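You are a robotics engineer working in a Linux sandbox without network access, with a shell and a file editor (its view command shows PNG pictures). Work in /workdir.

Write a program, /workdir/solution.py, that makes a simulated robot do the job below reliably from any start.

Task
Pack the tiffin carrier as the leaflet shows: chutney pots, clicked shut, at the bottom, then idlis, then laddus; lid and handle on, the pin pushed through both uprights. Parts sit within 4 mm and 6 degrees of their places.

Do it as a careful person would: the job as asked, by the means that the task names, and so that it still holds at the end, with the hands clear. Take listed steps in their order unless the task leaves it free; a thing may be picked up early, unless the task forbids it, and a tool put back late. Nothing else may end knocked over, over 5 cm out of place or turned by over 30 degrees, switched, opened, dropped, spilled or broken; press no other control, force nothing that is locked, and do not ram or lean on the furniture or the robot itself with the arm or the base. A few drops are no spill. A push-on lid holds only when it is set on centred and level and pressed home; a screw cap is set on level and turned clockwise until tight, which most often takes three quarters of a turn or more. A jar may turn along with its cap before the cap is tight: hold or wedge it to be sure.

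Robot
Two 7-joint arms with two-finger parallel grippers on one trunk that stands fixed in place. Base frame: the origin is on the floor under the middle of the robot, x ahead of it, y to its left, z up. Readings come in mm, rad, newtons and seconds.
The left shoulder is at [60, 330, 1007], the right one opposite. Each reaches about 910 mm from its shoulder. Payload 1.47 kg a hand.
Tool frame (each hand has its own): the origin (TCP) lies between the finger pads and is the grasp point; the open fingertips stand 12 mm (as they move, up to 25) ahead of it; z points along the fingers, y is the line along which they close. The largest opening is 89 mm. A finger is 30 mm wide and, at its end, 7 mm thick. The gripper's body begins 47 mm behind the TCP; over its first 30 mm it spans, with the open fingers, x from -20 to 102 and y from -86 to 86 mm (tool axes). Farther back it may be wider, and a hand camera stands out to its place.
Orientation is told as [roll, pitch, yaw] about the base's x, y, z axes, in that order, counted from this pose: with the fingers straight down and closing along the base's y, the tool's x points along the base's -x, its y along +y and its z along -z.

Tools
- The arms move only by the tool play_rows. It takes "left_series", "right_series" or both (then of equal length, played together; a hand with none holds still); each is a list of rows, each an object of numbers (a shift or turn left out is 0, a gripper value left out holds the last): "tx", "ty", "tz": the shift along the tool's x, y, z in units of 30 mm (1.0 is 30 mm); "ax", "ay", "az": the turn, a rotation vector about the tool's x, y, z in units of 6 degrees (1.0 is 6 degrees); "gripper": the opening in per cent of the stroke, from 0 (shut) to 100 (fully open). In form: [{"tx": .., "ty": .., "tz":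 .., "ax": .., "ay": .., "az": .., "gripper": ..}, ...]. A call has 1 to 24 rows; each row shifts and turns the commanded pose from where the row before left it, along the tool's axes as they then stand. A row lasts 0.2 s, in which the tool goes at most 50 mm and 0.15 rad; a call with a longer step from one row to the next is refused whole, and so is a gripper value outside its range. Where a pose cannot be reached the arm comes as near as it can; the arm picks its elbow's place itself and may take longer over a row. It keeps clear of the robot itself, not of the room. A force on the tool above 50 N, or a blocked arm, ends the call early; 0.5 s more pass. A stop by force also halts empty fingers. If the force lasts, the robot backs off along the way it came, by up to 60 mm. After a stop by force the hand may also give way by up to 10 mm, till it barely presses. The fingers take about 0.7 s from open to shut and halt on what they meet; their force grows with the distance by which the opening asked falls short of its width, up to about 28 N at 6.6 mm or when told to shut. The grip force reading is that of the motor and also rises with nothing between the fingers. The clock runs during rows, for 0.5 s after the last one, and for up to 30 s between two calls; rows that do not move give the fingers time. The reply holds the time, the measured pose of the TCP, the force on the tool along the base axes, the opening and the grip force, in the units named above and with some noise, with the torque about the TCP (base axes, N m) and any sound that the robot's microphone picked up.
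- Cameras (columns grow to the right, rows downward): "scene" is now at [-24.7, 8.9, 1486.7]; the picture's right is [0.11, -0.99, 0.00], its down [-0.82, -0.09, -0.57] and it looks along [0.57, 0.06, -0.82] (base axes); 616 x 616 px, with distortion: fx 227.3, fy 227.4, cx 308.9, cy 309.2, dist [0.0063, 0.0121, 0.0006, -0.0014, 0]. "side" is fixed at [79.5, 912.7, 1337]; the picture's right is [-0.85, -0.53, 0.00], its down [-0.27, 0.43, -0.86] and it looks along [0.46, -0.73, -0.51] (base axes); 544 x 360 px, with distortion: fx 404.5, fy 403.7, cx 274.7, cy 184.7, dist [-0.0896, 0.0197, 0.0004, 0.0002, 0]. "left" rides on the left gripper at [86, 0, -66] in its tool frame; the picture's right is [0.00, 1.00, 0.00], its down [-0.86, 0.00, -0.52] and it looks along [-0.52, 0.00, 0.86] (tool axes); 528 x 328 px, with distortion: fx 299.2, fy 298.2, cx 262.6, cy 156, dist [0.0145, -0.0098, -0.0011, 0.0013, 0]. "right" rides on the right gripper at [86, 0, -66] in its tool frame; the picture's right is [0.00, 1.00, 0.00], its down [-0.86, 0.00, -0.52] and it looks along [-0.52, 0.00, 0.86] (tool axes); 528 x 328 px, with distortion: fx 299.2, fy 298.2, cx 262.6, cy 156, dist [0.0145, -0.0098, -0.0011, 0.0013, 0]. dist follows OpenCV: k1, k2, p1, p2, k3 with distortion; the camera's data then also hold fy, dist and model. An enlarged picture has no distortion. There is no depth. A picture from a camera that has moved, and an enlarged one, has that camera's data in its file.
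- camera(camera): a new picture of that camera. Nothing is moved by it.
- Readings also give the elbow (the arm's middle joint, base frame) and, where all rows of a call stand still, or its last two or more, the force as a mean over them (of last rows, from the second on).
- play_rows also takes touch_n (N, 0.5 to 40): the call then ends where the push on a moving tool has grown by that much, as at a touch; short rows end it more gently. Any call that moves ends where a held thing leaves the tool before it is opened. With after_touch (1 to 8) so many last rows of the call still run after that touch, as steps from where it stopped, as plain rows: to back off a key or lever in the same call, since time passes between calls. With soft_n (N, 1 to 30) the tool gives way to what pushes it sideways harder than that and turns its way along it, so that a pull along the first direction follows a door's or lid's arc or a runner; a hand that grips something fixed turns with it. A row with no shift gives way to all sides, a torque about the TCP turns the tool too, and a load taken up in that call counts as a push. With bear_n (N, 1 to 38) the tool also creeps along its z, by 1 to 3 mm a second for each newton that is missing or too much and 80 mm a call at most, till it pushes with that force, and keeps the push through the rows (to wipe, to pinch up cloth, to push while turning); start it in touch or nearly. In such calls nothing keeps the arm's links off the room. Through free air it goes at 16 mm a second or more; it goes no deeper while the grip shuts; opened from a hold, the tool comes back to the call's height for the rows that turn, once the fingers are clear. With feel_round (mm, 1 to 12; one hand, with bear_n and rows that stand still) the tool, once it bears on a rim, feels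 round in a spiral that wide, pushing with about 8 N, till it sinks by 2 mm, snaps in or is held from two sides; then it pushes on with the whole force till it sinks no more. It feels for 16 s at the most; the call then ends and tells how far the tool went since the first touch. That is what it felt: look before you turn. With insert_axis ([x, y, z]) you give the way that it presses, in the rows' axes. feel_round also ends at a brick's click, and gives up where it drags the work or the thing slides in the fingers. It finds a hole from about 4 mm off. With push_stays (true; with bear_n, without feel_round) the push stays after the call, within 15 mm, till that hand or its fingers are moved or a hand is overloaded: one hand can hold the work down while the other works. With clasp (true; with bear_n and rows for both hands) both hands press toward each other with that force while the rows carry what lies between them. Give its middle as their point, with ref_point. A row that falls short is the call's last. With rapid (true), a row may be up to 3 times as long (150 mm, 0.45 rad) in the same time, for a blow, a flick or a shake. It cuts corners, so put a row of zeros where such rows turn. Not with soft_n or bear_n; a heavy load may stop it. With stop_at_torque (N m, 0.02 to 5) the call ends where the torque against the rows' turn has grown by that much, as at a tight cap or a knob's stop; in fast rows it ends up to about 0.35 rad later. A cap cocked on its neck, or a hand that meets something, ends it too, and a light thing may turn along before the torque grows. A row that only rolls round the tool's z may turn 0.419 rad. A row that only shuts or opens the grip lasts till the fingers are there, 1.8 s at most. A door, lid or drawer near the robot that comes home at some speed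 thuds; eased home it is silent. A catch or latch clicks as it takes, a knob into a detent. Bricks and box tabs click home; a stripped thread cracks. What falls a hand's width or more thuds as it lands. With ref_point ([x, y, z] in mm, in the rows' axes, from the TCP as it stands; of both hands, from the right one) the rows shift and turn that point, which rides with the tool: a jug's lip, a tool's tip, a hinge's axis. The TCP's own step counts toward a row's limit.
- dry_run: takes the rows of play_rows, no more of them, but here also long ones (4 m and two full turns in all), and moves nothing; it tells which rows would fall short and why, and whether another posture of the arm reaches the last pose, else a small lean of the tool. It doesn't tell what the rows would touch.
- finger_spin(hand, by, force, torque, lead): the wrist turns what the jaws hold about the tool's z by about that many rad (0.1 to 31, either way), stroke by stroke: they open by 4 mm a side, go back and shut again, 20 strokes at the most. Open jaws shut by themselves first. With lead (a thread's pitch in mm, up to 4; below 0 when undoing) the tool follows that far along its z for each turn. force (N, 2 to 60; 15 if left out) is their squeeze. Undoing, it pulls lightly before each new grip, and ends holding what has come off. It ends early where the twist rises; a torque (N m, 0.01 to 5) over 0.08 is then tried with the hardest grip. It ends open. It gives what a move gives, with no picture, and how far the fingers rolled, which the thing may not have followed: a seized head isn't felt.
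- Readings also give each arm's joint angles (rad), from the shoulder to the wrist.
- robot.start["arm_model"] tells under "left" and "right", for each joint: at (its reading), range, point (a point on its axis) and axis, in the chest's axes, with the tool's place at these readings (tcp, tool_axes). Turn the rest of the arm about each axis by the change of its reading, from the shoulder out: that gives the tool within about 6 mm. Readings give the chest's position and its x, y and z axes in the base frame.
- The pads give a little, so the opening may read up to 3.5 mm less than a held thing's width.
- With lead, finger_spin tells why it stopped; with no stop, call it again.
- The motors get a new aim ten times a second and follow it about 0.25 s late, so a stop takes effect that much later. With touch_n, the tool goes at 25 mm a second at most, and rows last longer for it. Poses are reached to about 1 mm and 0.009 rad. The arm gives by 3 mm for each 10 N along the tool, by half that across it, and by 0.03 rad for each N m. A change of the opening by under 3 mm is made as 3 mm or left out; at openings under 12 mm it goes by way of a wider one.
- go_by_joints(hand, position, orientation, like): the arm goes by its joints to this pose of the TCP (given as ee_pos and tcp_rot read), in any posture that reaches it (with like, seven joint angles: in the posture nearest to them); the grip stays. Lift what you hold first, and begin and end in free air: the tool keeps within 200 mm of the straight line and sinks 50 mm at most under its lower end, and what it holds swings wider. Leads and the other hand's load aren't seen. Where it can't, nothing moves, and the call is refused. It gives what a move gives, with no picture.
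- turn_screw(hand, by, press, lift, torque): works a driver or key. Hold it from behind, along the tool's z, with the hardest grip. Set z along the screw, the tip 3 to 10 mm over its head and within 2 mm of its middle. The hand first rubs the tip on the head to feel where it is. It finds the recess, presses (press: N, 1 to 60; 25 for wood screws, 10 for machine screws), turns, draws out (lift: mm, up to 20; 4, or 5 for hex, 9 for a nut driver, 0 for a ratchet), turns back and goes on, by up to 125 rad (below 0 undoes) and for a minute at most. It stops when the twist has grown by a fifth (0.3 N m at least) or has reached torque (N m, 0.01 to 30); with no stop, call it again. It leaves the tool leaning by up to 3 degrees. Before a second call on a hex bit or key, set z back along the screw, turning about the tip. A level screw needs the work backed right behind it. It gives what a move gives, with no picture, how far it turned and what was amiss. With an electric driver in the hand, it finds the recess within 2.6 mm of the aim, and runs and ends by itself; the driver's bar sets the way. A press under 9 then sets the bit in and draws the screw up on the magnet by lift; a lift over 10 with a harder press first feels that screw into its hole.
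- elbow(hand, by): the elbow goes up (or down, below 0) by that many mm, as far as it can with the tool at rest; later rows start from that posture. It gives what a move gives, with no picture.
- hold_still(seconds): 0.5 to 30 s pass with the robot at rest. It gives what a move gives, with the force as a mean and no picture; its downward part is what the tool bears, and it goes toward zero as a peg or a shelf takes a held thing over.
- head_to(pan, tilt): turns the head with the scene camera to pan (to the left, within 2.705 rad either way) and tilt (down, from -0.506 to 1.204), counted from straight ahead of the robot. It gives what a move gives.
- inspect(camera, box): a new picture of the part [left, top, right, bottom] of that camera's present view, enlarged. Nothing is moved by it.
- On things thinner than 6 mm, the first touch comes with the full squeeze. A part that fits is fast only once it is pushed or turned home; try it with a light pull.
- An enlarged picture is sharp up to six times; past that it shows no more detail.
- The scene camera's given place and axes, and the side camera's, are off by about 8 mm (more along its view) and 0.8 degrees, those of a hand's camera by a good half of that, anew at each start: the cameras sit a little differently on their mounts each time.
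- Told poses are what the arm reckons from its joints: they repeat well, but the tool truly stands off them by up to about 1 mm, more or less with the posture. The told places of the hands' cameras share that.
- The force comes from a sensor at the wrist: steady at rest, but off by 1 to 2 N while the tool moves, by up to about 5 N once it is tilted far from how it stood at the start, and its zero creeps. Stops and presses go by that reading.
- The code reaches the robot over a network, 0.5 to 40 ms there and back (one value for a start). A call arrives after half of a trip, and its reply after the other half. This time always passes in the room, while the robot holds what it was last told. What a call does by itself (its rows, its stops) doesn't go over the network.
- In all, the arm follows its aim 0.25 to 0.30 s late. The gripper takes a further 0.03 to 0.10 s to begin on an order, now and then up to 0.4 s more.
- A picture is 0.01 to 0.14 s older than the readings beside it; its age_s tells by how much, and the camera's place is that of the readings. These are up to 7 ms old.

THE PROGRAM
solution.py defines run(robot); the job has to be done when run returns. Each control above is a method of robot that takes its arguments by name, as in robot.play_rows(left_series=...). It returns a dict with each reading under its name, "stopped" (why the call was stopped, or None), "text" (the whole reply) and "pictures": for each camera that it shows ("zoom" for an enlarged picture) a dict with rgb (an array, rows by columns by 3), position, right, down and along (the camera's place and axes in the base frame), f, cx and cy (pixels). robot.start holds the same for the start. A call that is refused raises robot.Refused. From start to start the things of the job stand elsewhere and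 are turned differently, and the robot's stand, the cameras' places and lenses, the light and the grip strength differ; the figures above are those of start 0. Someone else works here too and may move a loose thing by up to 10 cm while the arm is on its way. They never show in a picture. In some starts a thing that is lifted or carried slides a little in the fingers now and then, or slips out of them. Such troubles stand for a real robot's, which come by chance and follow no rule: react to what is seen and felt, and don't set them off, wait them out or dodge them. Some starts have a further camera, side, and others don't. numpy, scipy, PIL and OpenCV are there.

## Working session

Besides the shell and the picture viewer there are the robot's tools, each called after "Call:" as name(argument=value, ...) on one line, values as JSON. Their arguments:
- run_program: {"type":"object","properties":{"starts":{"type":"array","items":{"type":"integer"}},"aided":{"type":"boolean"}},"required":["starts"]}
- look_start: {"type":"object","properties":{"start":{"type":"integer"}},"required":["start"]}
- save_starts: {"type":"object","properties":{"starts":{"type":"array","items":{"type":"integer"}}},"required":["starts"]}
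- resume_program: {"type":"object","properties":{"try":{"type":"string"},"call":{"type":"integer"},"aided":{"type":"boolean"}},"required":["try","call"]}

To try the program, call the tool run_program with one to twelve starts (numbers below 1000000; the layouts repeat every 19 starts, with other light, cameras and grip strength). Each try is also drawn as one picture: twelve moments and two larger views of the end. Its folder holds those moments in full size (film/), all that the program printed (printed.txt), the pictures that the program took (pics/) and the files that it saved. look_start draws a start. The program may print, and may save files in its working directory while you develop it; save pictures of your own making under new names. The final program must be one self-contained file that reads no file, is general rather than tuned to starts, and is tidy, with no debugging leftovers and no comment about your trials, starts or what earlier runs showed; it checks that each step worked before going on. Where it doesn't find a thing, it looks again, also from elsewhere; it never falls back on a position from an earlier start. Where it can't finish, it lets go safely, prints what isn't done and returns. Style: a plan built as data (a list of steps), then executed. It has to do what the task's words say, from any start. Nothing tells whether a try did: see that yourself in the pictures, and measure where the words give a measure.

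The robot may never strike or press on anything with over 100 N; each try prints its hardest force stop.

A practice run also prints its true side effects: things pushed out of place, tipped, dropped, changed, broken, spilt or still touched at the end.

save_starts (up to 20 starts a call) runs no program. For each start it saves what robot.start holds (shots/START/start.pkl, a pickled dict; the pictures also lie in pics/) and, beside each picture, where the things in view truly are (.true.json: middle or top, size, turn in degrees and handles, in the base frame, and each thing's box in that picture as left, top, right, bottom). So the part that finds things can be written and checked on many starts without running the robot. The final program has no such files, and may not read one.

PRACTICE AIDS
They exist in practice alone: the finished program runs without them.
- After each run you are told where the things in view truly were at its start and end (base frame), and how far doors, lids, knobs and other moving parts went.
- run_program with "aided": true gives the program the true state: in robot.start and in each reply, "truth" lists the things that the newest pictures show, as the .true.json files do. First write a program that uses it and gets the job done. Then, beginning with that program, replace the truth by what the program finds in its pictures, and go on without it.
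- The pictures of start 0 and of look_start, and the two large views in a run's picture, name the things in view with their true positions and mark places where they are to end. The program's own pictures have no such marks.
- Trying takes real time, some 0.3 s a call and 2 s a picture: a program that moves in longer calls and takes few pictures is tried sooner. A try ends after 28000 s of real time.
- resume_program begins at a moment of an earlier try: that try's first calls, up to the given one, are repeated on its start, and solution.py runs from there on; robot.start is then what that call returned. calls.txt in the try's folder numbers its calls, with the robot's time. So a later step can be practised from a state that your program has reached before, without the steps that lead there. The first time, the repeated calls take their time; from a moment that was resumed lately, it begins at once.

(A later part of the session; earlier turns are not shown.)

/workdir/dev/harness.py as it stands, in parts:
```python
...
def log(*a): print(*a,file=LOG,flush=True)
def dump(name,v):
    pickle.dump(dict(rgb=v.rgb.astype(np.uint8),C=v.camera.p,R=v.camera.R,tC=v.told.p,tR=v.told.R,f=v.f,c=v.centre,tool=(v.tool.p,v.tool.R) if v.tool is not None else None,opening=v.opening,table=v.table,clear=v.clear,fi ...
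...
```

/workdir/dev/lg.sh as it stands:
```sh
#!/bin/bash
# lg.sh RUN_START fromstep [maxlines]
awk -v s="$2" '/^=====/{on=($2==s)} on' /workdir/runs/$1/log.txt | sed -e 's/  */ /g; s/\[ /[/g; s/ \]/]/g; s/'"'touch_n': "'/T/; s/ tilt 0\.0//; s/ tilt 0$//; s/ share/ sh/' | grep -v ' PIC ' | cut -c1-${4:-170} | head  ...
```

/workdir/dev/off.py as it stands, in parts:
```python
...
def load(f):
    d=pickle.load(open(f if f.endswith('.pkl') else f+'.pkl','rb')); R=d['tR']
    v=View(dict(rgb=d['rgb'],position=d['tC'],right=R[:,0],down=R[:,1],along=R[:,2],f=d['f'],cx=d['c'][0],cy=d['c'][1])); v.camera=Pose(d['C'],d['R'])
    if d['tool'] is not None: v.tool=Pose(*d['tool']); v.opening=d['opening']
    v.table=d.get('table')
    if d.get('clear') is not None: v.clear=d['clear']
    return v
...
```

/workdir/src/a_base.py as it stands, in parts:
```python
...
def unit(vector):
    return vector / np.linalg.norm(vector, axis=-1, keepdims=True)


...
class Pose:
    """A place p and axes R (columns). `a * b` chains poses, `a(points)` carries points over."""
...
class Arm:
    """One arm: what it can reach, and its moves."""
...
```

```bash
cd /workdir; for f in runs/035_start44 runs/04*; do awk -v f=$(basename $f) '/^=====/{st=$2" "$3" "$4" "$5} {h[NR]=$0} /TROUBLE/ && /(left the tool|slipped)/{print "## " f, st; c=0; for(i=NR-1;i>NR-14 && c<4;i--) if (h[i] ~ /^[0-9]+ play/) {o[c++]=h[i]}; for(j=c-1;j>=0;j--){s=o[j]; gsub(/  +/," ",s); gsub(/\[ /,"[",s); sub(/ F \[[^]]*\]/,"",s); sub(/E-?[0-9]+,-?[0-9]+,[0-9]+/,"",s); print "   " substr(s,1,135)}}' $f/log.txt; done
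```

```text
## 035_start44 6 click on cap
   158 play r 17 t 269.1 [376.7 56. 816.8] [-0.2 0.1 -0.1] w 64.0 0.0 
   160 play r 10 {'touch_n': 4.0} t 272.5 [376.5 57.1 763.5] [-0.2 0.1 0. ] w 64.0 0.1 
   161 play r 2 t 273.9 [376.4 57.1 763.4] [-0.2 0.1 0. ] w 49.2 27.9 
   162 play r 5 t 275.3 [376.8 56.8 818.5] [-0.1 0. 0.3] w 9.9 3.6 ['stopped in row 5 the held thing left the tool; the commanded ']
## 035_start44 19 put the handle
   450 play r 7 t 753.9 [694.3 -310.2 855.2] [90.7 -0.1 -0.1] w 38.3 0.0 
   452 play r 10 {'touch_n': 4.0} t 757.3 [692.9 -310.8 800.5] [90.2 -0.1 -0.1] w 38.3 0.1 
   453 play r 2 t 758.7 [692.9 -310.7 800.5] [90.2 -0.1 -0.2] w 17.5 27.8 
   454 play r 5 t 760.0 [693.8 -310.6 854.9] [90.2 0. 0. ] w 0.0 19.9 ['stopped in row 5 the held thing left the tool; the commanded ']
## 040_start41 11 pack idli 1
   333 play r 5 t 513.5 [618.8 -33.3 828.1] [-158.4 -0.1 0.1] w 45.2 1.1  
   334 play r 6 t 515.3 [619.2 -33.2 962.7] [-158.4 -0.1 0.1] w 45.2 0.6  
   335 play r 7 t 517.2 [518.7 124.6 962.3] [-179.7 -0.2 0.1] w 45.2 0.8  
   338 play r 5 t 520.0 [518.6 125.3 876. ] [-179.7 -0.3 0.1] w 45.2 0.2  
## 040_start41 17 pack laddu 3
   576 play r 5 t 893.4 [557.2 -184.6 833. ] [165.7 -7.9 -0.2] w 36.0 0.9  
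   577 play r 6 t 895.2 [557. -185. 966.] [165.8 -7.9 -0.2] w 36.0 1.2  
   578 play r 16 t 899.0 [480. 104. 966.] [-120. -8.2 -0.2] w 36.0 1.3  
   581 play r 4 t 901.4 [479.3 103.5 923.7] [-120.1 -8.3 -0.2] w 36.0 0.5  
## 040_start47 3 pack pot 1
   96 play l 10 {'touch_n': 4.0} t 160.0 [521.8 54.1 777.3] [179.8 0. 0. ] w 60.0 0.0  
   97 play l 2 t 161.7 [521.7 54.2 777.2] [179.8 0. 0. ] w 44.4 27.8  
   98 play l 5 t 163.2 [521.7 53.8 832.4] [179.8 0. 0. ] w 44.4 27.8  
   99 play l 6 t 164.9 [522.1 54.8 969.5] [179.8 0.3 0.1] w 0.0 20.6  ['heard: thud', 'stopped in row 6 the held thing left the tool; the 
## 040_start50 19 put the handle
   571 play r 13 t 869.8 [507.9 -365.9 854.9] [134.6 -0.2 -0.2] w 37.9 0.1  
   574 play r 10 {'touch_n': 4.0} t 874.2 [508.2 -365.4 800.4] [134.6 0.2 0. ] w 37.9 0.0  
   575 play r 2 t 875.3 [508.3 -365.4 800.5] [134.6 0.3 0. ] w 17.6 28.1  
   576 play r 5 t 876.7 [507.8 -365.8 854.9] [134.5 0.3 0. ] w 0.0 23.0  ['stopped in row 5 the held thing left the tool; the commanded ']
## 040_start51 5 pack pot 3
   192 play l 6 t 303.7 [572.1 279.4 831. ] [179.9 -8. -0.2] w 60.5 0.0  
   195 play l 10 {'touch_n': 4.0} t 308.0 [574.8 279.5 776.2] [179.8 -8. 0.3] w 60.5 0.1  
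   196 play l 2 t 309.3 [574.8 279.5 776.5] [179.9 -8. 0.2] w 43.9 27.5  
   197 play l 5 t 311.0 [574.4 279.7 832.1] [179.9 -7.9 0.2] w 8.1 3.5  ['stopped in row 5 the held thing left the tool; the commanded p']
## 041_start52 14 put tin 3
   404 play l 2 t 601.1 [593.8 638.2 788.9] [-42.2 -0.2 -0.2] w 5.6 27.4  
   405 play l 5 t 602.7 [593.5 638.4 843.4] [-42.2 -0.2 -0.1] w 5.6 26.9  
   406 play l 6 t 604.4 [593.4 639.2 982.1] [-42.1 -0.2 -0.2] w 5.6 27.4  
   407 play l 17 t 607.1 [585.5 275.6 981.6] [-90.3 0. -0.1] w 0.0 22.6  ['heard: thud', 'stopped in row 11 the held thing left the tool; 
## 041_start52 14 put tin 3
   422 play l 10 {'touch_n': 4.0} t 633.0 [598.6 388.9 788. ] [102.5 -0.1 0.2] w 27.2 0.1  
   423 play l 2 t 634.4 [598.6 389. 788.1] [102.4 -0.1 0.1] w 5.6 27.3  
   424 play l 5 t 635.9 [598.9 389.7 842.9] [102.5 -0.1 0. ] w 5.6 26.5  
   425 play l 6 t 637.5 [599.2 390.1 968.3] [102.5 -0.1 0.2] w 0.0 21.0  ['heard: thud', 'stopped in row 6 the held thing left the tool; t
## 042_start55 18 put the lid
   551 play l 5 t 849.2 [361.4 -74.5 829.7] [0. 0.2 -0.1] w 47.2 27.7  
   552 play l 6 t 851.3 [361.5 -75.1 968.5] [0. 0.1 -0.1] w 11.6 3.7  ['heard: thud', 'stopped in row 6 the held thing left the tool; the 
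   553 play l 24 t 856.7 [500.2 -6.3 968.5] [167.4 0.1 -0.2] w 0.0 21.2  
   554 play l 15 t 860.2 [585.6 36.4 968.4] [-89.9 -0.1 -0.2] w 0.0 20.3  
## 042_start55 18 put the lid
   568 play l 2 t 889.0 [362.6 -75.5 774.4] [15. -0.2 0. ] w 48.0 27.0  
   569 play l 5 t 890.6 [363.2 -75.4 829.5] [15. -0.2 0. ] w 48.0 28.2  
   570 play l 6 t 892.2 [363. -75.3 967.7] [15. 0.2 -0.2] w 4.0 3.8  ['heard: thud', 'stopped in row 6 the held thing left the tool; the c
   571 play l 9 t 894.6 [585.1 36.8 967.5] [45.8 -0.2 -0.1] w 0.0 22.2  
## 042_start58 19 put the handle
   836 play r 10 {'touch_n': 4.0} t 1367.1 [567.4 -283.8 799.7] [-74.4 0.1 -0.1] w 38.1 0.1  
   837 play r 2 t 1368.5 [567.4 -283.8 799.9] [-74.3 0.1 -0.1] w 17.6 27.4  
   838 play r 5 t 1370.0 [567.2 -283.5 855.3] [-74.4 0.1 -0.1] w 17.6 27.5  
   839 play r 6 t 1371.5 [566.7 -283.2 981.7] [-74.3 0.1 0. ] w 0.0 22.8  ['heard: thud', 'stopped in row 6 the held thing left the tool; 
## 042_start61 16 pack laddu 2
   496 play r 4 t 755.8 [640.7 -193.6 777.7] [160.4 -7.8 0.3] w 35.7 2.3  
   499 play r 5 t 759.4 [640.4 -193.2 832.9] [160.5 -7.7 0.2] w 35.7 1.4  
   500 play r 6 t 761.1 [641. -193.6 966.9] [160.4 -7.8 0.2] w 34.3 0.2  ['heard: thud']
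   501 play r 9 t 763.5 [549.3 66.6 966.5] [117.9 -7.6 0.3] w 34.6 0.0  
## 042_start62 3 pack pot 1
   99 play l 6 t 172.7 [498.1 113.5 832. ] [-75.4 0.2 -0.2] w 59.5 0.0  
   102 play l 10 {'touch_n': 4.0} t 177.1 [499.4 114.7 776.6] [-74.8 0.1 -0.1] w 59.5 0.0  
   103 play l 2 t 178.5 [499.7 114.6 777. ] [-74.8 0.1 -0.1] w 44.0 27.5  
   104 play l 5 t 180.2 [498.8 114.6 832.2] [-74.7 0. 0.1] w 16.0 2.6  ['stopped in row 5 the held thing left the tool; the commanded p']
## 042_start63 6 click on cap
   161 play r 10 {'touch_n': 4.0} t 261.8 [376.9 56.4 763.6] [0. -0.2 -0.2] w 64.0 0.1  
   162 play r 2 t 263.5 [376.7 56.7 763.7] [0. -0.1 0.3] w 49.2 26.7  
   163 play r 5 t 265.1 [376.8 57. 819.2] [0. -0.1 0.3] w 49.2 26.7  
   164 play r 6 t 267.2 [376.7 56.6 958.2] [0. 0.1 0.1] w 0.0 19.9  ['heard: thud', 'stopped in row 6 the held thing left the tool; the co
## 042_start63 18 put the lid
   519 play l 2 t 812.2 [368.1 -85.8 776. ] [-119.9 0. 0.1] w 47.6 27.0  
   520 play l 5 t 813.8 [368.2 -86.1 830.9] [-119.9 -0.1 0.1] w 47.6 26.8  
   521 play l 6 t 815.5 [368.1 -85. 968.6] [-119.9 0. 0. ] w 47.6 26.7  
   522 play l 24 t 819.6 [485.9 -6. 968.9] [119.5 -0.2 0.3] w 0.0 21.8  ['heard: thud', 'stopped in row 18 the held thing left the tool; t
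```

```bash
cd /workdir; dev/lg.sh 042_start58 11 75 200 | grep -v "hold \["; grep -n "^40[12] \|^43[67] " runs/042_start58/calls.txt | cut -c1-600
```

```text
===== 11 pack idli 1 try 0 call 383 t 590.8 cpu 67
 plan idli [770.6 -42.1 743.7] None 3.1 s
 plan idli [781.1 -118.2 743.7] None 3.4 s
 plan idli [791.3 -194.4 743.7] None 3.4 s
 plan idli [770.6 -42.1 743.7] ('right', array([-153.7, 22. , 0.]), array([-45., 22., -0.]), np.float64(6.2)) 2.1 s
 plan idli [545.3 -100. 739.7] ('left', array([135., 0., 0.]), array([-179.8, 0. , 0.]), np.float64(6.5)) 3.2 s
384 play l 11 t 609.1 [379.8 340.9 1200.1] [-120.1 -0.1 -0.1] F [0.2 0.4 0.1] w 88.9 0.2 E-10,364,1294 
385 play r 16 t 613.2 [763.6 -45.5 961.9] [-153.7 22.2 0.] F [-0.1 0. 0.6] w 56.8 0.1 E301,-271,1170 
386 play r 6 t 615.0 [763.9 -45.9 829.7] [-153.7 22.2 0.] F [-0.3 0.2 0.5] w 56.8 0.1 E320,-268,1139 
 fit <lambda> [770.6 -42.7 743.7] yaw 98.3 d [0.1 -0.1 0.] sup 0.97 sh 1.00 ERR idli [-0.4 -1.7 -0.3] 0
389 play r 10 {T4.0} t 619.3 [763.3 -46. 775.] [-153.8 22.2 0.] F [0.3 0.2 0.4] w 56.8 0.1 E330,-265,1114 
 short 0.4
390 play r 4 t 620.9 [763.3 -46.1 775.] [-153.8 22.2 0.] F [0.2 0.2 0.3] w 46.0 0.1 E330,-265,1114 
393 play r 1 t 623.9 [763.3 -46.1 775.] [-153.8 22.2 0.] F [0.1 0.2 0.4] w 53.9 0.1 E330,-265,1114 
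394 play r 4 t 625.4 [763.3 -46.1 775.] [-153.8 22.2 0.] F [0.2 0.2 0.3] w 45.1 1.4 E330,-265,1114 
397 play r 5 t 629.0 [763.3 -45.8 830.1] [-153.8 22.2 0.] F [0. 0.1 0.1] w 45.1 0.6 E318,-268,1140 
400 play r 6 t 632.8 [763.2 -45.4 964.3] [-153.7 22.1 0.] F [-0.1 0.3 0.] w 45.1 1.0 E300,-271,1172 
401 play r 17 t 636.8 [551.7 -106.1 965.] [-45. 22.5 0.] F [-0.3 -0.1 0.3] w 45.1 0.6 E248,-384,1230 
402 play r 6 t 639.0 [551.8 -103.8 904.2] [-44.6 21.5 -0.3] F [0. -0.5 -0.3] w 45.1 0.7 E257,-376,1225 ['the right forearm leant on something, up to 54 N', 'stopped in row 5 the arm was blocked (forea
!!! TROUBLE the right hand was stopped on its way: stopped in row 5 (right hand): the arm was blocked (forearm on something outside); the commanded pose is now the measured one
===== 11 pack idli 1 try 1 call 402 t 639.0 cpu 82
403 play r 4 t 640.3 [551.7 -103.6 934.4] [-44.6 21.5 -0.3] F [-0.3 0. -0.5] w 45.1 1.0 E250,-375,1231 
404 play r 1 t 641.2 [551.8 -104. 964.7] [-44.6 21.4 -0.3] F [-0.2 0.2 0.] w 45.1 0.9 E245,-372,1237 
405 play r 17 t 645.2 [763.1 -46. 963.9] [-153.6 22. -0.2] F [-0.5 -0.4 -0.1] w 45.1 1.4 E299,-265,1173 
406 play r 6 t 647.1 [763.1 -45.9 829.9] [-153.9 22.3 0.1] F [0.4 -0.2 -0.1] w 45.1 0.4 E316,-264,1141 
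407 play r 10 {T2.5} t 650.4 [763.4 -46.2 774.7] [-154. 22.3 0.1] F [-0.1 0. 0.2] w 45.1 1.5 E328,-258,1115 
 short -0.3
408 play r 2 t 651.4 [763.4 -46.2 774.7] [-154. 22.3 0.1] F [-0.1 0. 0.3] w 49.3 0.1 E328,-258,1115 
409 play r 5 t 652.9 [763. -46.4 829.3] [-154. 22.3 0.] F [0.1 0. 0.] w 49.3 0.1 E316,-263,1142 
410 play r 6 t 654.7 [763.5 -45.7 961.6] [-154. 22.3 0.] F [-0.2 0.1 0.1] w 49.3 0.0 E299,-267,1173 
411 play r 16 t 658.5 [380.8 -340.9 1201.2] [-120.1 -0.1 0.1] F [-0.2 0.1 0.3] w 49.3 0.1 E-9,-296,1294 
 fit rim [563.6 140. 787.7] yaw -90.0 d [0.4 0.4 0.] sup 0.76 sh 0.45 ERR tin [-1.4 -1. -0.3] -0
 fit upright [565.7 139.4 739.7] yaw -90.0 d [1.2 0.2 0.] sup 0.52 sh 0.50 ERR frame [0.7 -1.6 -0.3] 0
 plan idli [770.9 -42.6 743.7] None 3.2 s
 plan idli [781. -118.2 743.7] None 3.3 s
 plan idli [791.3 -194.4 743.7] None 3.1 s
 plan idli [770.9 -42.6 743.7] ('right', array([-153.4, 22. , 0.]), array([-45., 22., -0.]), np.float64(6.2)) 1.5 s
 plan idli [545.7 -100.6 739.7] ('left', array([135., 0., 0.]), array([-180., 0., 0.]), np.float64(6.6)) 2.6 s
415 play r 16 t 683.3 [763.6 -45.4 961.2] [-153.2 21.8 -0.1] F [0. 0.8 -0.3] w 57.2 0.1 E300,-267,1171 
416 play r 6 t 685.0 [763.6 -45.8 829.6] [-153.2 22. 0.] F [-0.4 -0.1 1.3] w 57.2 0.0 E320,-269,1138 
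 fit <lambda> [771. -43. 743.7] yaw 98.6 d [0.1 0.1 0.] sup 0.99 sh 1.00 ERR idli [-0. -1. -0.3] 1
419 play r 10 {T4.0} t 689.4 [763.4 -46.9 774.6] [-153.2 21.9 0.] F [-0.1 0.4 -0.3] w 57.2 0.0 E330,-265,1113 
 short 0.0
420 play r 4 t 691.0 [763.5 -47.1 774.6] [-153.2 21.9 0.] F [-0.1 0.5 -0.3] w 46.4 0.2 E330,-265,1113 
423 play r 1 t 693.9 [763.5 -47.1 774.6] [-153.2 21.9 0.] F [-0.1 0.5 -0.3] w 54.3 0.1 E330,-265,1113 
424 play r 4 t 695.5 [763.5 -47. 774.7] [-153.2 21.9 0.] F [-0.1 0.5 -0.2] w 45.5 0.9 E330,-265,1113 
427 play r 1 t 698.5 [763.5 -47. 774.6] [-153.2 21.9 0.] F [-0.1 0.5 -0.3] w 53.7 0.0 E330,-265,1113 
428 play r 4 t 700.0 [763.5 -47.1 774.8] [-153.2 21.9 0.] F [-0.1 0.6 -0.3] w 44.9 1.5 E330,-265,1113 ['stopped in row 4 the held thing left the tool; the commanded ']
434 play r 5 t 706.6 [763. -46.8 829.5] [-153.2 21.9 0.] F [0. 0.6 -0.7] w 44.9 1.7 E318,-268,1140 
435 play r 6 t 708.3 [763.3 -47.1 963.4] [-153.1 21.8 -0.1] F [0.1 0.5 -0.6] w 44.9 1.7 E300,-268,1172 
436 play r 17 t 712.3 [551.1 -106.9 963.7] [-44.5 21.5 0.2] F [0. -0.1 0.1] w 44.9 0.7 E243,-374,1237 
437 play r 6 t 714.8 [553.3 -104.9 862.1] [-44.4 21.4 0.2] F [0.2 -0.4 -0.5] w 44.9 1.7 E265,-372,1218 ['the right forearm leant on something, up to 41 N', 'stopped in row 6 the arm was blocked (forea
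!!! TROUBLE the right hand was stopped on its way: stopped in row 6 (right hand): the arm was blocked (forearm on something outside); the commanded pose is now the measured one
===== 11 pack idli 1 try 2 call 437 t 714.8 cpu 104
438 play r 4 t 716.2 [552.9 -104.7 892.3] [-44.3 21.4 0.3] F [0.2 0.1 -0.1] w 44.9 1.6 E256,-370,1227 
439 play r 4 t 717.5 [553.1 -105.6 964.5] [-44.3 21.4 0.3] F [-0.1 0.1 -0.1] w 44.9 1.8 E240,-364,1242 
440 play r 17 t 721.7 [763.2 -46.1 963.4] [-153.3 21.7 -0.1] F [-0.1 0.4 0.1] w 44.9 1.8 E297,-261,1171 
441 play r 6 t 723.5 [763.1 -46.9 829.9] [-153.3 21.7 -0.1] F [0. 0. -0.1] w 44.9 1.4 E316,-261,1141 
401:401 636.8 s play_rows
402:402 639.0 s play_rows
436:436 712.3 s play_rows
437:437 714.8 s play_rows
```

```bash
cd /workdir; grep -H "leant" runs/*/log.txt | sed -e 's/  */ /g; s/\[ /[/g; s/ F \[[^]]*\]//; s/runs.//; s/.log.txt//' | cut -c1-175; cat dev/harness.py | head -120
```

```text
008_start0:81 play_rows r 6 {} t 122.3 [482.2, -238.5, 965.6] [-168.79 19.88 0.92] w 88.8 0.1 q [-100 42 120 140 -52 53 39] ['the right forearm leant on something, up to 48 N'
024_start19:2 play r 8 t 2.9 [414.7 -841.3 1110. ] [-0.2 -0.4 -0.6] w 29.5 0.1 ['right hand out of reach, approached as far as the arm can: row 5 (row 5: th', 'the right upper
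024_start19:4 play r 5 t 4.5 [414.2 -840.5 1111. ] [-0.2 -0.3 -0.5] w 29.5 0.0 ['right hand out of reach, approached as far as the arm can: row 1 (row 1: th', 'the right upper
024_start19:6 play r 5 t 6.0 [413.5 -839.7 1112.2] [-0.2 -0.3 -0.5] w 29.5 0.0 ['right hand out of reach, approached as far as the arm can: row 1 (row 1: th', 'the right upper
024_start19:8 play r 5 t 7.6 [412.9 -840. 1111.1] [-0.2 -0.1 -0.3] w 29.5 0.0 ['right hand out of reach, approached as far as the arm can: row 1 (row 1: th', 'the right upper 
024_start19:10 play r 5 t 9.2 [412.7 -839.2 1112.3] [-0.2 -0.2 -0.3] w 29.5 0.1 ['right hand out of reach, approached as far as the arm can: row 2 (row 2: th', 'the right uppe
035_start39:522 play r 19 t 947.3 [727.9 -349.1 1023.7] [-130.2 21.6 0.5] w 88.8 0.1 ['the right forearm leant on something, up to 62 N', 'stopped in row 19 the arm was blocke
035_start39:523 play r 12 t 950.3 [379.5 -340. 1200. ] [-119.9 0. -0.1] w 88.8 0.1 ['the right forearm leant on something, up to 23 N']
035_start40:435 play r 20 t 752.4 [645.5 -220.3 972. ] [168.8 -9.3 -10.6] w 38.1 0.0 ['the right forearm leant on something, up to 20 N', 'stopped in row 14 the arm was blocke
035_start40:436 play r 12 t 755.5 [379.7 -338.6 1201. ] [119.2 -0.1 0.2] w 38.1 0.0 ['the right forearm leant on something, up to 13 N']
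035_start40:444 play r 20 t 768.0 [640.4 -188.7 973.3] [160.9 -9.5 -10.4] w 38.1 0.0 ['the right forearm leant on something, up to 31 N', 'stopped in row 13 the arm was blocke
035_start40:445 play r 12 t 771.1 [380.8 -340.2 1201.2] [119.9 0.1 0.2] w 38.1 0.0 ['the right forearm leant on something, up to 16 N']
035_start40:452 play r 20 t 783.5 [644.3 -210.8 971.8] [165.5 -9.6 -10. ] w 38.1 0.0 ['the right forearm leant on something, up to 19 N', 'stopped in row 14 the arm was blocke
035_start40:453 play r 12 t 786.5 [380.4 -339.6 1199.8] [119.9 0. 0. ] w 38.1 0.1 ['the right forearm leant on something, up to 14 N']
035_start40:461 play r 20 t 799.6 [637.5 -161.5 975.2] [154.4 -9.9 -10.4] w 38.1 0.0 ['the right forearm leant on something, up to 25 N', 'stopped in row 12 the arm was blocke
035_start40:462 play r 12 t 802.6 [378.2 -338.4 1200.4] [119.3 0.3 0. ] w 38.1 0.1 ['the right forearm leant on something, up to 19 N']
035_start40:469 play r 20 t 814.1 [633.4 -130.3 976.8] [146.3 -9.7 -10.1] w 38.1 0.0 ['the right forearm leant on something, up to 24 N', 'stopped in row 11 the arm was blocke
035_start40:470 play r 12 t 815.0 [631. -132.8 978.3] [146.1 -9.6 -9.9] w 38.1 0.0 ['the right forearm leant on something, up to 25 N', 'stopped in row 2 the arm was blocked; 
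035_start41:524 play r 18 t 844.3 [465.3 -350.6 1021. ] [-169.6 21.8 0. ] w 88.7 0.1 ['the right upper arm leant on something, up to 16 N', 'stopped in row 12 the arm was bloc
035_start41:525 play r 10 t 846.4 [460.2 -353.9 1026.9] [-167.4 20.3 0.4] w 88.7 0.1 ['the right upper arm leant on something, up to 60 N', 'stopped in row 3 the arm was block
035_start41:526 play r 9 t 848.6 [441.8 -354.5 1065.2] [-156.9 15.7 0.7] w 88.7 0.1 ['the right upper arm leant on something, up to 49 N', 'stopped in row 4 the arm was blocke
037_start40:15 play r 4 t 759.0 [645.7 -223.3 971.5] [168.8 -9.7 -10. ] w 38.1 0.0 E264,-380,1217 ['the right forearm leant on something, up to 19 N', 'stopped in row 2 the ar
038_start40:556 play r 24 {'touch_n': 2.5} t 912.7 [611. -140.1 913.8] [-89.5 -1.2 0.4] w 15.7 27.2 E268,-385,1213 ['the right forearm leant on something, up to 31 N', 'stoppe
038_start40:557 hold [1.1, -0.4, -0.8] 0.1 [0.0, -0.1, 0.3] 27.6 ['the right forearm leant on something, up to 9 N']
038_start40:558 play r 24 {'touch_n': 2.5} t 919.1 [609.9 -61.6 912.1] [-89.4 -0.2 0. ] w 15.7 28.1 E290,-341,1194 ['the right forearm leant on something, up to 11 N']
038_start40:573 play r 1 t 933.1 [610.6 -132.4 914.2] [-89.1 0.7 0.2] w 15.7 27.6 E268,-386,1212 ['the right forearm leant on something, up to 29 N']
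038_start40:574 play r 1 t 934.2 [609.7 -129.4 913.1] [-88.2 0.9 0.6] w 15.7 28.2 E268,-386,1212 ['the right forearm leant on something, up to 59 N', 'stopped in row 1 the arm
038_start40:575 play r 4 t 935.5 [610.4 -131.5 942.2] [-88.4 0.9 0.5] w 15.7 27.7 E261,-382,1219 ['the right forearm leant on something, up to 22 N']
040_start41:440 go_b r 0 {'hand': 'right', 'position': [239.3, -102.7, 1046.8], 'orientation': [-0.002, 0.347, 2.827], 'like': [1.1097836368727563, -0.7183807877204177, 0.0491
040_start41:444 play r 22 t 684.6 [246.7 -103.6 1012.6] [170.4 17.1 0.6] w 56.8 0.1 E-53,-448,1255 ['the right upper arm leant on something, up to 54 N', 'stopped in row 12 th
040_start46:47 play r 19 t 64.5 [533.1 -167. 1011.4] [-69.8 17.9 0.4] w 60.0 0.1 E188,-453,1246 ['the right forearm leant on something, up to 62 N', 'stopped in row 19 the arm
040_start46:48 play r 10 t 66.6 [441.8 -269.6 1125.1] [-99.9 7.3 0.5] w 60.0 0.1 E63,-479,1264 ['the right upper arm leant on something, up to 15 N', 'stopped in row 8 the arm
040_start46:49 play r 5 t 68.5 [430.1 -282. 1137.1] [-103.7 5.2 0.5] w 60.0 0.1 E48,-468,1270 ['the right upper arm leant on something, up to 48 N', 'stopped in row 3 the arm 
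042_start58:402 play r 6 t 639.0 [551.8 -103.8 904.2] [-44.6 21.5 -0.3] w 45.1 0.7 E257,-376,1225 ['the right forearm leant on something, up to 54 N', 'stopped in row 5 the ar
042_start58:437 play r 6 t 714.8 [553.3 -104.9 862.1] [-44.4 21.4 0.2] w 44.9 1.7 E265,-372,1218 ['the right forearm leant on something, up to 41 N', 'stopped in row 6 the arm

# ======== development only ========
import re,pickle,time,sys,os,traceback
np.set_printoptions(precision=1,suppress=True,linewidth=200)
LOG=open('log.txt','w'); VIEWS=[]; STATE={}; KIN=[]
def log(*a): print(*a,file=LOG,flush=True)
def dump(name,v):
    pickle.dump(dict(rgb=v.rgb.astype(np.uint8),C=v.camera.p,R=v.camera.R,tC=v.told.p,tR=v.told.R,f=v.f,c=v.centre,tool=(v.tool.p,v.tool.R) if v.tool is not None else None,opening=v.opening,table=v.table,clear=v.clear,fits=getattr(v,'fits',{}),world=getattr(v,'world',None),truth=getattr(v,'truth',None),args=getattr(v,'args',None)),open(name+'.pkl','wb'))
def snap(job): return [(t.kind,t.pose.p.copy(),t.pose.R.copy(),t.packed) for t in job.world.things] if job.world else None
def flush():
    os.makedirs('v',exist_ok=True)
    for v in VIEWS: dump('v/%03d'%v.n,v)
    del VIEWS[:]; pickle.dump(dict(calls=KIN,start={k:v for k,v in STATE['job'].eyes.robot.start.items() if k!='pictures'}),open('kin.pkl','wb'))
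class Spy:
    def __init__(s,r): s.r=r; s.start=r.start; s.Refused=r.Refused; s.n=0; s.truth=None; s.t=0
    def __getattr__(s,name):
        def f(**k):
            s.n+=1; r=getattr(s.r,name)(**k); s.t=r.get('t',s.t)
            if 'truth' in r: s.truth=r['truth']
            t=[l[:75] for l in r['text'].split('\n') if not l.startswith(('left_','right_','chest','head','t:','left joints','right joints','hardest press','stops so far'))]
            t=[re.sub(r'\((left|right) hand\): |the force on the tool changed by as much.*','',l) for l in t]
            h='left' if 'left_series' in k or k.get('hand')=='left' else 'right' if 'right_series' in k or k.get('hand')=='right' else None
            o={a:b for a,b in k.items() if 'series' not in a}
            if h: KIN.append(dict(n=s.n,name=name,h=h,rows=k.get(h+'_series'),q=r[h+'_joint angles'],elbow=r[h+'_elbow'],p=r[h+'_ee_pos'],rot=r[h+'_tcp_rot'],stopped=r['stopped']))
            if h: log(s.n,name[:4],h[0],len(k.get(h+'_series',[])),o or '','t',r['t'],np.array(r[h+'_ee_pos']),np.degrees(r[h+'_tcp_rot'])[::-1],'F',np.array(r[h+'_force']),'w',r[h+'_width'],r[h+'_gripper_force'],'E%d,%d,%d'%tuple(r[h+'_elbow']),t or '')
            elif name=='hold_still': log(s.n,'hold',r['left_force'],r['left_gripper_force'],r['right_force'],r['right_gripper_force'],t or '')
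            elif name!='inspect': log(s.n,name,o)
            return r
        return f
_take=Eyes.take
def take(s,camera,box=None,**k):
    v=_take(s,camera,box,**k); v.n=s.robot.n; v.fits={}; v.truth=s.robot.truth; v.world=snap(STATE['job']); VIEWS.append(v); log(v.n,'PIC',camera); return v
Eyes.take=take
_bh=Eyes.by_hand
def bh(s,arm,*a,**k):
    v=_bh(s,arm,*a,**k); log(v.n,'PIC aim',v.tool.p-arm.aim.p); return v
Eyes.by_hand=bh
_fit=fit
def versus(p,name):
    T=STATE['job'].eyes.robot.truth
    if not T: return ''
    T=T['things'] if isinstance(T,dict) else T; q=p([74.5,0,0]) if name[:3] in('pin','sha') else p.p
    t=min(T,key=lambda t:np.linalg.norm(np.array([*t['centre'][:2],t['foot_top_z'][0]])-q)); e=q-[*t['centre'][:2],t['foot_top_z'][0]]
    return f"ERR {t['name'].split()[-1]} {e} {wrap(p.yaw-t['yaw'],180):.0f} tilt {t['tilt']}" if np.linalg.norm(e)<25 else ''
def fit(views,outline,pose,freedom,reach=2.5,leeway=0.6,pivot=None):
    p,su,sh=_fit(views,outline,pose,freedom,reach,leeway,pivot); name=getattr(outline,'__name__',None) or outline.func.__name__
    if not {'scan','in_fingers'}&{f.name for f in traceback.extract_stack(limit=6)}:
        log('    fit',name[:-8] or name,p.p,'yaw %.1f tilt %.1f'%(p.yaw,p.tilt),'d',p.p-pose.p,'sup %.2f share %.2f'%(su,sh),versus(p,name))
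        for v in views:
            if hasattr(v,'fits'): v.fits[name,sys._getframe(1).f_code.co_name]=p(outline(p.inverse()(v.camera.p))[:,:3])
    return p,su,sh
_if=in_fingers
def in_fingers(view,kind,pose,pivot):
    p,su=_if(view,kind,pose,pivot); view.fits[kind+'_held','']=p(OUTLINES[kind](p.inverse()(view.camera.p))[:,:3])
    view.args=dict(kind=kind,pose=(pose.p,pose.R),pivot=(pivot.p,pivot.R),out=(p.p,p.R))
    log('    held',kind,'moved',pivot.R.T@(p.p-pose.p),'turn',np.degrees(pivot.R.T@Rotation.from_matrix(p.R@pose.R.T).as_rotvec()),'sure %.2f'%su,versus(p,kind),'WAS',versus(pose,kind)[4:]); return p,su
_ck=Job._near_seat
def ck(s,step):
    r=_ck(s,step); thing=s.placed[step]
    T=s.eyes.robot.truth; w=s.world; seat=w.seat(step)
    msg=['  CHECK' if step is STATE['step'] else '  check',step.name,'seen',seat.inverse()(thing.pose.p)]
    if T:
        T=T['things'] if isinstance(T,dict) else T; F=[t for t in T if 'frame' in t['name']]; q=thing.pose([74.5,0,0]) if step.kind=='pin' else thing.pose.p
        at=lambda t:np.array([*t['centre'][:2],t['foot_top_z'][0]]); t=min(T,key=lambda t:np.linalg.norm(at(t)-q))
        if F:
            f=standing(at(F[0]),w.frame.pose.yaw+wrap(F[0]['yaw']-w.frame.pose.yaw,180)); msg+=['TRUE',(f*step.spot).inverse()(at(t)),'yaw %.1f'%wrap(t['yaw']-f.yaw,180),'tilt',t['tilt']]
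    log(*msg,'' if r else 'FAR'); return r
Job._near_seat=ck
_feel=Arm.feel
def feel(s,*a,**k):
    r=_feel(s,*a,**k); log('    short %.1f'%r); return r
Arm.feel=feel
_pm=plan_move
def plan_move(world,arms,thing,place,failed=()):
    t=time.process_time(); m=_pm(world,arms,thing,place,failed)
    log('  plan',thing.kind,thing.pose.p,m and (m.arm.side,tool_angles(thing.pose*m.grasp),tool_angles(place*m.spin*m.grasp),round(m.cost,1)),round(time.process_time()-t,1),'s'); return m
Plan=plan_move
_co=attempt
def attempt(job,step,after_trouble):
    STATE['job']=job; STATE['step']=step; r=job.eyes.robot; k=ALL.index(step); log('=====',k,step.name,'try',job.tries[step],'call',r.n,'t',r.t,'cpu',round(time.process_time()))
    if job.world and not job.tries[step]: pickle.dump(dict(things=snap(job),shut=[t.shut for t in job.world.things],placed={ALL.index(a):job.world.things.index(b) for a,b in job.placed.items()},top=job.world.top,mounting={k:(m.p,m.R) for k,m in job.eyes.mounting.items()},tint=job.eyes.tint,head=(job.eyes.head.p,job.eyes.head.R),lenses={k:{a:(np.zeros(np.shape(b),bool) if a=='rgb' else b) for a,b in l.items()} for k,l in job.eyes.lenses.items()},call=r.n,arms=[(a.shoulder,a.sense) for a in job.arms]),open('state%02d.pkl'%k,'wb'))
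    try: return _co(job,step,after_trouble)
    finally: flush()
ALL=list(PLAN); FAULTS=(Trouble,)
_ti=Trouble.__init__
def ti(s,*a): _ti(s,*a); log('!!! TROUBLE',*a)
Trouble.__init__=ti
_run=run
def run(robot):
    robot=Spy(robot)
    if not RESUME:
        if STOP: del PLAN[STOP:]
        return _run(robot)
    job=Job(robot); d=pickle.load(open(RESUME,'rb')); k=int(RESUME[-6:-4])
    job.world=World(d['top']); job.world.things=[Thing(a,Pose(p,R),b) for a,p,R,b in d['things']]
    job.eyes.mounting={c:Pose(*m) for c,m in d['mounting'].items()}; job.eyes.tint=d['tint']; job.eyes.head=Pose(*d['head']); job.eyes.lenses=d['lenses']
    for t,b in zip(job.world.things,d.get('shut') or [t.kind=='pot' and k>8 for t in job.world.things]): t.shut=b
    for t in job.world.things: t.checked=t.packed
    job.placed={ALL[a]:job.world.things[b] for a,b in d.get('placed',{}).items()}; job.done=set(ALL[:k])
    print([s.name for s in carry_out(job,PLAN[:STOP or None])])
```

View /workdir/runs/042_start58/film.png

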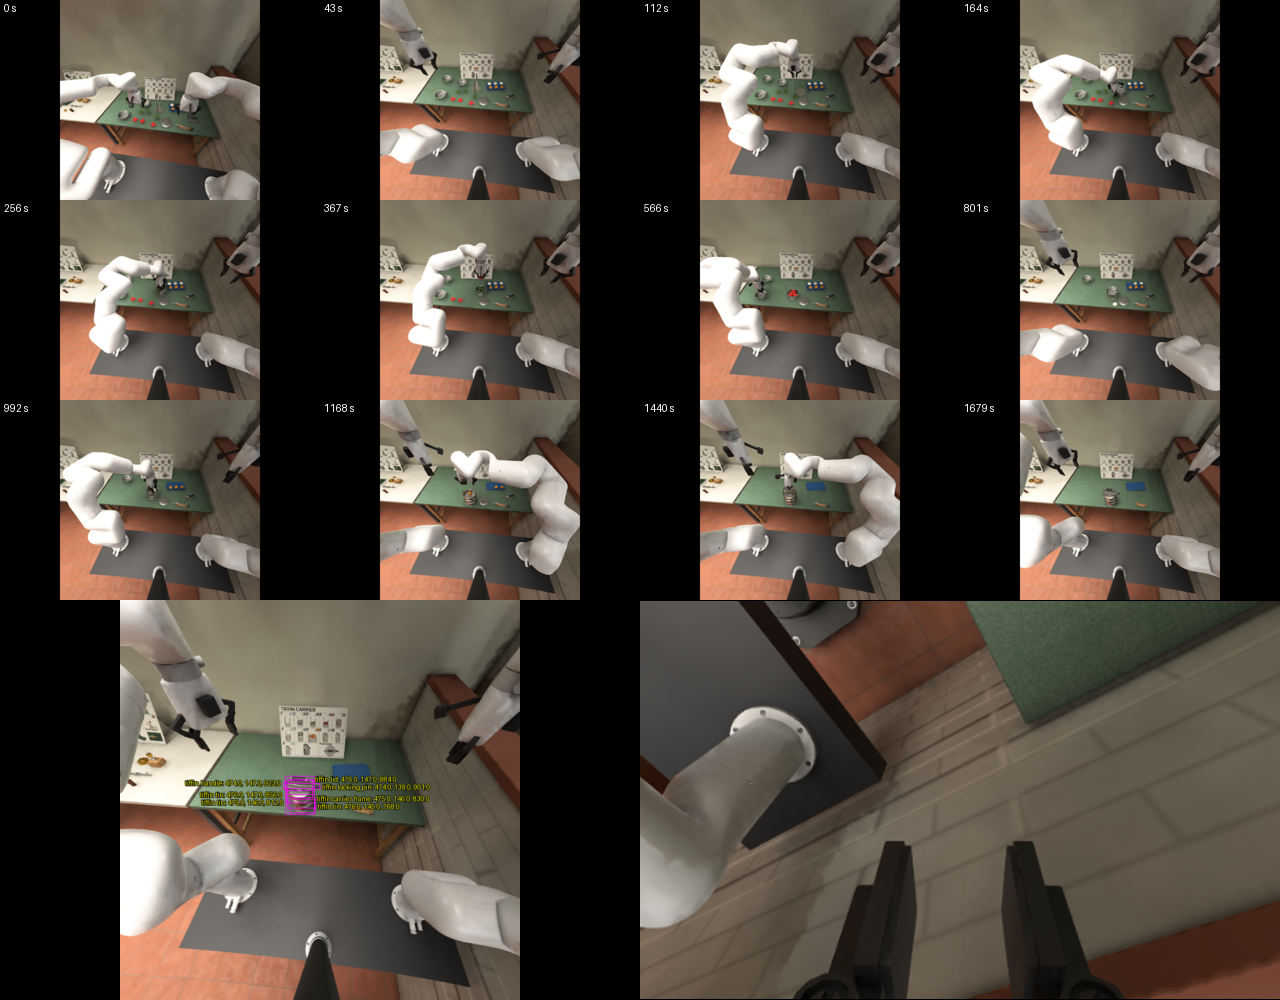

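```bash
cd /workdir; cat > /tmp/k5.py <<'E'
exec(open('/workdir/dev/off.py').read())
np.set_printoptions(precision=2,suppress=True,linewidth=200)
class R: pass
def arm_of(k,side='right'):
    r=R(); r.start=k['start']; return Arm(r,dict(k['start']),side)
def links(arm,angles):
    link,out=Pose([0,0,0]),[]
    for angle,(at,point,axis) in zip(angles,arm.joints):
        out.append((link(point),link.R@axis))
        turn=Rotation.from_rotvec(axis*(angle-at)).as_matrix(); link=link*Pose(point-turn@point,turn)
    return out
rows=[]
for d in sorted(glob.glob('runs/03[7-9]_*')+glob.glob('runs/04*')):
    if not os.path.exists(d+'/kin.pkl'): continue
    k=pickle.load(open(d+'/kin.pkl','rb'))
    if not isinstance(k,dict): continue
    st=int(d.split('start')[1]); S=sorted(glob.glob(f'runs/*_start{st}/state0[2-9].pkl'))
    if not S: continue
    wy=pickle.load(open(S[-1],'rb'))['top'][:,1].min()
    L={int(l.split()[0]):l for l in open(d+'/log.txt') if l[0].isdigit() and ' play ' in l}
    a=arm_of(k)
    for c in k['calls']:
        if c['h']!='right' or c['n']<5: continue
        ln=links(a,np.array(c['q'])); l=L.get(c['n'],'')
        rows.append(dict(d=d[5:],n=c['n'],wy=wy,E=ln[3][0],ax=ln[3][1],W=ln[5][0],S=ln[1][0],hit=('forearm leant' in l)+2*('upper arm leant' in l),blocked='blocked' in l,q=np.array(c['q']),p=np.array(c['p'])))
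pickle.dump(rows,open('/tmp/k5.pkl','wb'))
print(len(rows))
for r in rows:
    if r['hit']: print(r['d'],r['n'],r['hit'],r['blocked'],'wall %.0f'%r['wy'],'E',(r['E']-[0,r['wy'],0]).round(),'ax',r['ax'],'fore',unit(r['W']-r['E']),'q',r['q'][:4])
print()
near=sorted([r for r in rows if not r['hit']],key=lambda r:np.hypot(max(r['E'][1]-r['wy'],0),max(r['E'][2]-1160,0)))
for r in near[:25]: print(r['d'],r['n'],'wall %.0f'%r['wy'],'E',(r['E']-[0,r['wy'],0]).round(),'ax',r['ax'],'fore',unit(r['W']-r['E']),'q',r['q'][:4])
E
python3 /tmp/k5.py
```

```text
4526
037_start40 15 1 True wall -492 E [ 264.  111. 1217.] ax [-0.22  0.88  0.42] fore [ 0.97  0.24 -0.  ] q [-0.42  0.65  0.78  1.3 ]
038_start40 556 1 True wall -492 E [ 268.  107. 1213.] ax [-0.39  0.71  0.58] fore [ 0.81  0.56 -0.15] q [-0.48  0.71  1.1   1.6 ]
038_start40 558 1 False wall -492 E [ 291.  150. 1194.] ax [-0.46  0.64  0.61] fore [ 0.76  0.64 -0.1 ] q [-0.25  0.79  1.03  1.44]
038_start40 573 1 False wall -492 E [ 268.  106. 1212.] ax [-0.39  0.71  0.59] fore [ 0.81  0.56 -0.15] q [-0.48  0.72  1.1   1.6 ]
038_start40 574 1 True wall -492 E [ 268.  106. 1212.] ax [-0.39  0.71  0.59] fore [ 0.81  0.57 -0.15] q [-0.48  0.72  1.1   1.61]
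038_start40 575 1 False wall -492 E [ 262.  110. 1219.] ax [-0.42  0.71  0.57] fore [ 0.82  0.56 -0.09] q [-0.48  0.69  1.12  1.56]
040_start41 444 2 True wall -492 E [ -53.   43. 1255.] ax [-0.83  0.54 -0.12] fore [ 0.55  0.84 -0.04] q [ 0.87 -0.76  0.17  2.58]
040_start46 47 1 True wall -488 E [ 188.   35. 1246.] ax [-0.4   0.71  0.58] fore [ 0.87  0.49 -0.01] q [-1.06  0.62  1.57  1.81]
040_start46 48 2 True wall -488 E [  63.    8. 1264.] ax [-0.49  0.75  0.44] fore [0.87 0.4  0.28] q [-1.82  0.63  2.29  1.92]
040_start46 49 2 True wall -488 E [  48.   19. 1270.] ax [-0.47  0.79  0.39] fore [0.88 0.37 0.31] q [-1.93  0.6   2.37  1.91]
042_start58 402 1 True wall -492 E [ 257.  115. 1225.] ax [-0.34  0.81  0.48] fore [ 0.84  0.49 -0.23] q [-0.45  0.64  0.95  1.66]
042_start58 437 1 True wall -492 E [ 265.  120. 1219.] ax [-0.3   0.83  0.46] fore [ 0.81  0.48 -0.33] q [-0.39  0.65  0.86  1.71]

040_start41 440 wall -492 E [ -44.   36. 1256.] ax [-0.87  0.49 -0.11] fore [0.48 0.87 0.06] q [ 0.93 -0.75  0.17  2.48]
040_start46 50 wall -488 E [  21.   24. 1270.] ax [-0.47  0.81  0.34] fore [0.82 0.27 0.5 ] q [-2.08  0.62  2.51  1.75]
040_start41 438 wall -492 E [-112.   85. 1237.] ax [-0.72  0.6  -0.34] fore [0.64 0.77 0.02] q [ 0.55 -0.84  0.47  2.56]
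040_start41 439 wall -492 E [-112.   87. 1238.] ax [-0.71  0.63 -0.32] fore [0.64 0.77 0.09] q [ 0.53 -0.84  0.45  2.48]
041_start41 600 wall -492 E [-156.  109. 1204.] ax [-0.62  0.57 -0.53] fore [0.6  0.79 0.14] q [ 0.39 -0.98  0.69  2.48]
040_start46 450 wall -488 E [  14.   35. 1274.] ax [-0.43  0.84  0.31] fore [0.84 0.25 0.49] q [-2.15  0.59  2.55  1.76]
040_start46 409 wall -488 E [  14.   35. 1274.] ax [-0.43  0.84  0.31] fore [0.84 0.25 0.49] q [-2.16  0.59  2.55  1.76]
038_start40 586 wall -492 E [  15.   38. 1274.] ax [-0.43  0.84  0.32] fore [0.84 0.24 0.49] q [-2.15  0.59  2.54  1.75]
038_start40 569 wall -492 E [ 269.  109. 1213.] ax [-0.39  0.71  0.58] fore [ 0.81  0.56 -0.15] q [-0.47  0.71  1.09  1.59]
040_start46 51 wall -488 E [  32.   34. 1276.] ax [-0.48  0.82  0.33] fore [0.79 0.24 0.56] q [-2.05  0.57  2.5   1.64]
042_start58 837 wall -492 E [ 222.   91. 1246.] ax [-0.06  0.94  0.32] fore [ 0.79  0.24 -0.57] q [-0.62  0.5   0.74  2.06]
042_start58 836 wall -492 E [ 222.   91. 1246.] ax [-0.06  0.94  0.32] fore [ 0.79  0.25 -0.57] q [-0.61  0.5   0.74  2.05]
040_start41 441 wall -492 E [ -71.   77. 1260.] ax [-0.47  0.88  0.05] fore [ 0.88  0.47 -0.01] q [ 0.55 -0.73 -0.08  2.54]
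040_start46 368 wall -488 E [  10.   45. 1278.] ax [-0.39  0.87  0.29] fore [0.85 0.22 0.48] q [-2.22  0.57  2.57  1.76]
037_start40 14 wall -492 E [ 264.  113. 1218.] ax [-0.23  0.88  0.42] fore [ 0.97  0.25 -0.01] q [-0.41  0.65  0.78  1.31]
040_start46 451 wall -488 E [  24.   44. 1280.] ax [-0.44  0.85  0.3 ] fore [0.81 0.22 0.55] q [-2.13  0.55  2.54  1.65]
040_start46 410 wall -488 E [  24.   45. 1280.] ax [-0.44  0.85  0.29] fore [0.81 0.23 0.54] q [-2.13  0.54  2.54  1.65]
042_start58 401 wall -492 E [ 249.  108. 1231.] ax [-0.38  0.77  0.51] fore [ 0.87  0.49 -0.09] q [-0.51  0.62  1.06  1.56]
040_start46 99 wall -488 E [   8.   50. 1280.] ax [-0.37  0.89  0.28] fore [0.85 0.21 0.48] q [-2.25  0.55  2.58  1.76]
038_start40 578 wall -492 E [ 163.   69. 1270.] ax [-0.64  0.61  0.47] fore [ 0.65  0.76 -0.09] q [-1.11  0.51  1.88  2.07]
038_start40 579 wall -492 E [ 161.   69. 1271.] ax [-0.67  0.58  0.46] fore [ 0.65  0.76 -0.02] q [-1.11  0.51  1.92  2.01]
038_start40 587 wall -492 E [  23.   51. 1281.] ax [-0.42  0.86  0.29] fore [0.81 0.21 0.54] q [-2.15  0.54  2.54  1.64]
040_start41 414 wall -492 E [   8.   55. 1280.] ax [-0.37  0.89  0.28] fore [0.85 0.21 0.48] q [ 0.88 -0.55 -0.55  1.76]
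040_start46 369 wall -488 E [  21.   54. 1283.] ax [-0.39  0.88  0.27] fore [0.82 0.2  0.54] q [-2.2   0.52  2.55  1.65]
038_start40 577 wall -492 E [ 254.  119. 1229.] ax [-0.47  0.7   0.54] fore [0.84 0.54 0.03] q [-0.46  0.64  1.14  1.46]
```

```bash
cd /workdir; cat > /tmp/k6.py <<'E'
import pickle,numpy as np
from scipy.optimize import least_squares
np.set_printoptions(precision=0,suppress=True,linewidth=200)
rows=pickle.load(open('/tmp/k5.pkl','rb'))
u=lambda v:v/np.linalg.norm(v,axis=-1,keepdims=True)
E=np.array([r['E']-[0,r['wy'],0] for r in rows]); ax=np.array([r['ax'] for r in rows]); fo=u(np.array([r['W']-r['E'] for r in rows])); nr=np.cross(ax,fo); up=u(np.array([r['S']-r['E'] for r in rows]))
hit=np.array([r['hit'] for r in rows]); bl=np.array([r['blocked'] for r in rows])
def dist(P,ze=1160,ye=0): return np.hypot(np.maximum(P[:,1]-ye,0),np.maximum(P[:,2]-ze,0))
for a,b in ((100,0),(70,0),(70,20),(70,50),(50,0),(50,50),(85,30),(85,60),(60,80)):
    d=dist(E-a*ax+b*fo); print(a,b,'hit',d[(hit==1)&bl],'free',np.sort(d[hit==0])[:12], 'n<hit+25',(d[hit==0]<d[(hit==1)&bl].max()+25).sum())
for a,b in ((0,0),(30,0),(-30,0),(0,50),(30,50),(-30,50)):
    d=dist(E-a*ax+b*up); print('upper',a,b,'hit',d[(hit==2)&bl],'free',np.sort(d[hit==0])[:12], 'n<hit+25',(d[hit==0]<d[(hit==2)&bl].max()+25).sum())
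E
python3 /tmp/k6.py; grep -c go_b runs/04[12]*/log.txt | tr '\n' ' '
```

```text
100 0 hit [27. 36. 35. 28. 38. 39.] free [30. 37. 37. 44. 45. 48. 51. 51. 54. 54. 60. 61.] n<hit+25 13
70 0 hit [56. 58. 58. 45. 66. 67.] free [59. 60. 65. 68. 68. 72. 73. 76. 76. 78. 82. 83.] n<hit+25 20
70 20 hit [61. 69. 69. 45. 73. 74.] free [60. 60. 63. 71. 72. 79. 79. 82. 83. 85. 85. 86.] n<hit+25 19
70 50 hit [67. 85. 85. 46. 85. 86.] free [51. 51. 70. 75. 77. 85. 87. 90. 91. 93. 96. 97.] n<hit+25 25
50 0 hit [76. 75. 75. 57. 85. 86.] free [77. 78. 82. 83. 83. 91. 92. 93. 93. 94. 95. 96.] n<hit+25 34
50 50 hit [ 87. 101. 100.  61. 103. 104.] free [ 70.  70.  90.  91.  94. 103. 103. 108. 109. 111. 112. 112.] n<hit+25 30
85 30 hit [48. 63. 63. 36. 63. 64.] free [45. 46. 51. 63. 65. 68. 69. 70. 72. 72. 75. 79.] n<hit+25 17
85 60 hit [55. 80. 80. 36. 77. 78.] free [35. 36. 58. 61. 63. 76. 80. 81. 82. 84. 87. 90.] n<hit+25 29
60 80 hit [ 83. 110. 109.  59. 107. 108.] free [ 58.  58.  78.  80.  87. 105. 107. 109. 111. 111. 112. 113.] n<hit+25 51
upper 0 0 hit [105. 104. 112.] free [102. 112. 115. 117. 118. 119. 120. 120. 121. 121. 125. 125.] n<hit+25 24
upper 30 0 hit [102.  91.  98.] free [ 94.  98.  99.  99. 100. 102. 102. 105. 105. 105. 107. 109.] n<hit+25 42
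upper -30 0 hit [109. 121. 129.] free [105. 123. 126. 129. 129. 137. 138. 139. 139. 145. 145. 146.] n<hit+25 22
upper 0 50 hit [83. 69. 78.] free [ 79.  80.  89.  89.  89.  91.  96.  97.  98. 101. 102. 104.] n<hit+25 18
upper 30 50 hit [74. 49. 57.] free [60. 67. 67. 68. 69. 72. 74. 75. 76. 78. 79. 81.] n<hit+25 39
upper -30 50 hit [ 93.  93. 102.] free [ 88. 104. 113. 113. 113. 116. 120. 121. 121. 122. 122. 126.] n<hit+25 13
runs/041_start41/log.txt:2 runs/041_start46/log.txt:2 runs/041_start48/log.txt:3 runs/041_start52/log.txt:3 runs/041_start53/log.txt:2 runs/041_start54/log.txt:3 runs/042_start55/log.txt:1 runs/042_start56/log.txt:4 runs/042_start57/log.txt:1 runs/042_start58/log.txt:6 runs/042_start59/log.txt:2 runs/042_start61/log.txt:2 runs/042_start62/log.txt:3 runs/042_start63/log.txt:3 runs/042_start64/log.txt:5 runs/042_start66/log.txt:3 runs/042_start68/log.txt:3 runs/042_start70/log.txt:1 
```

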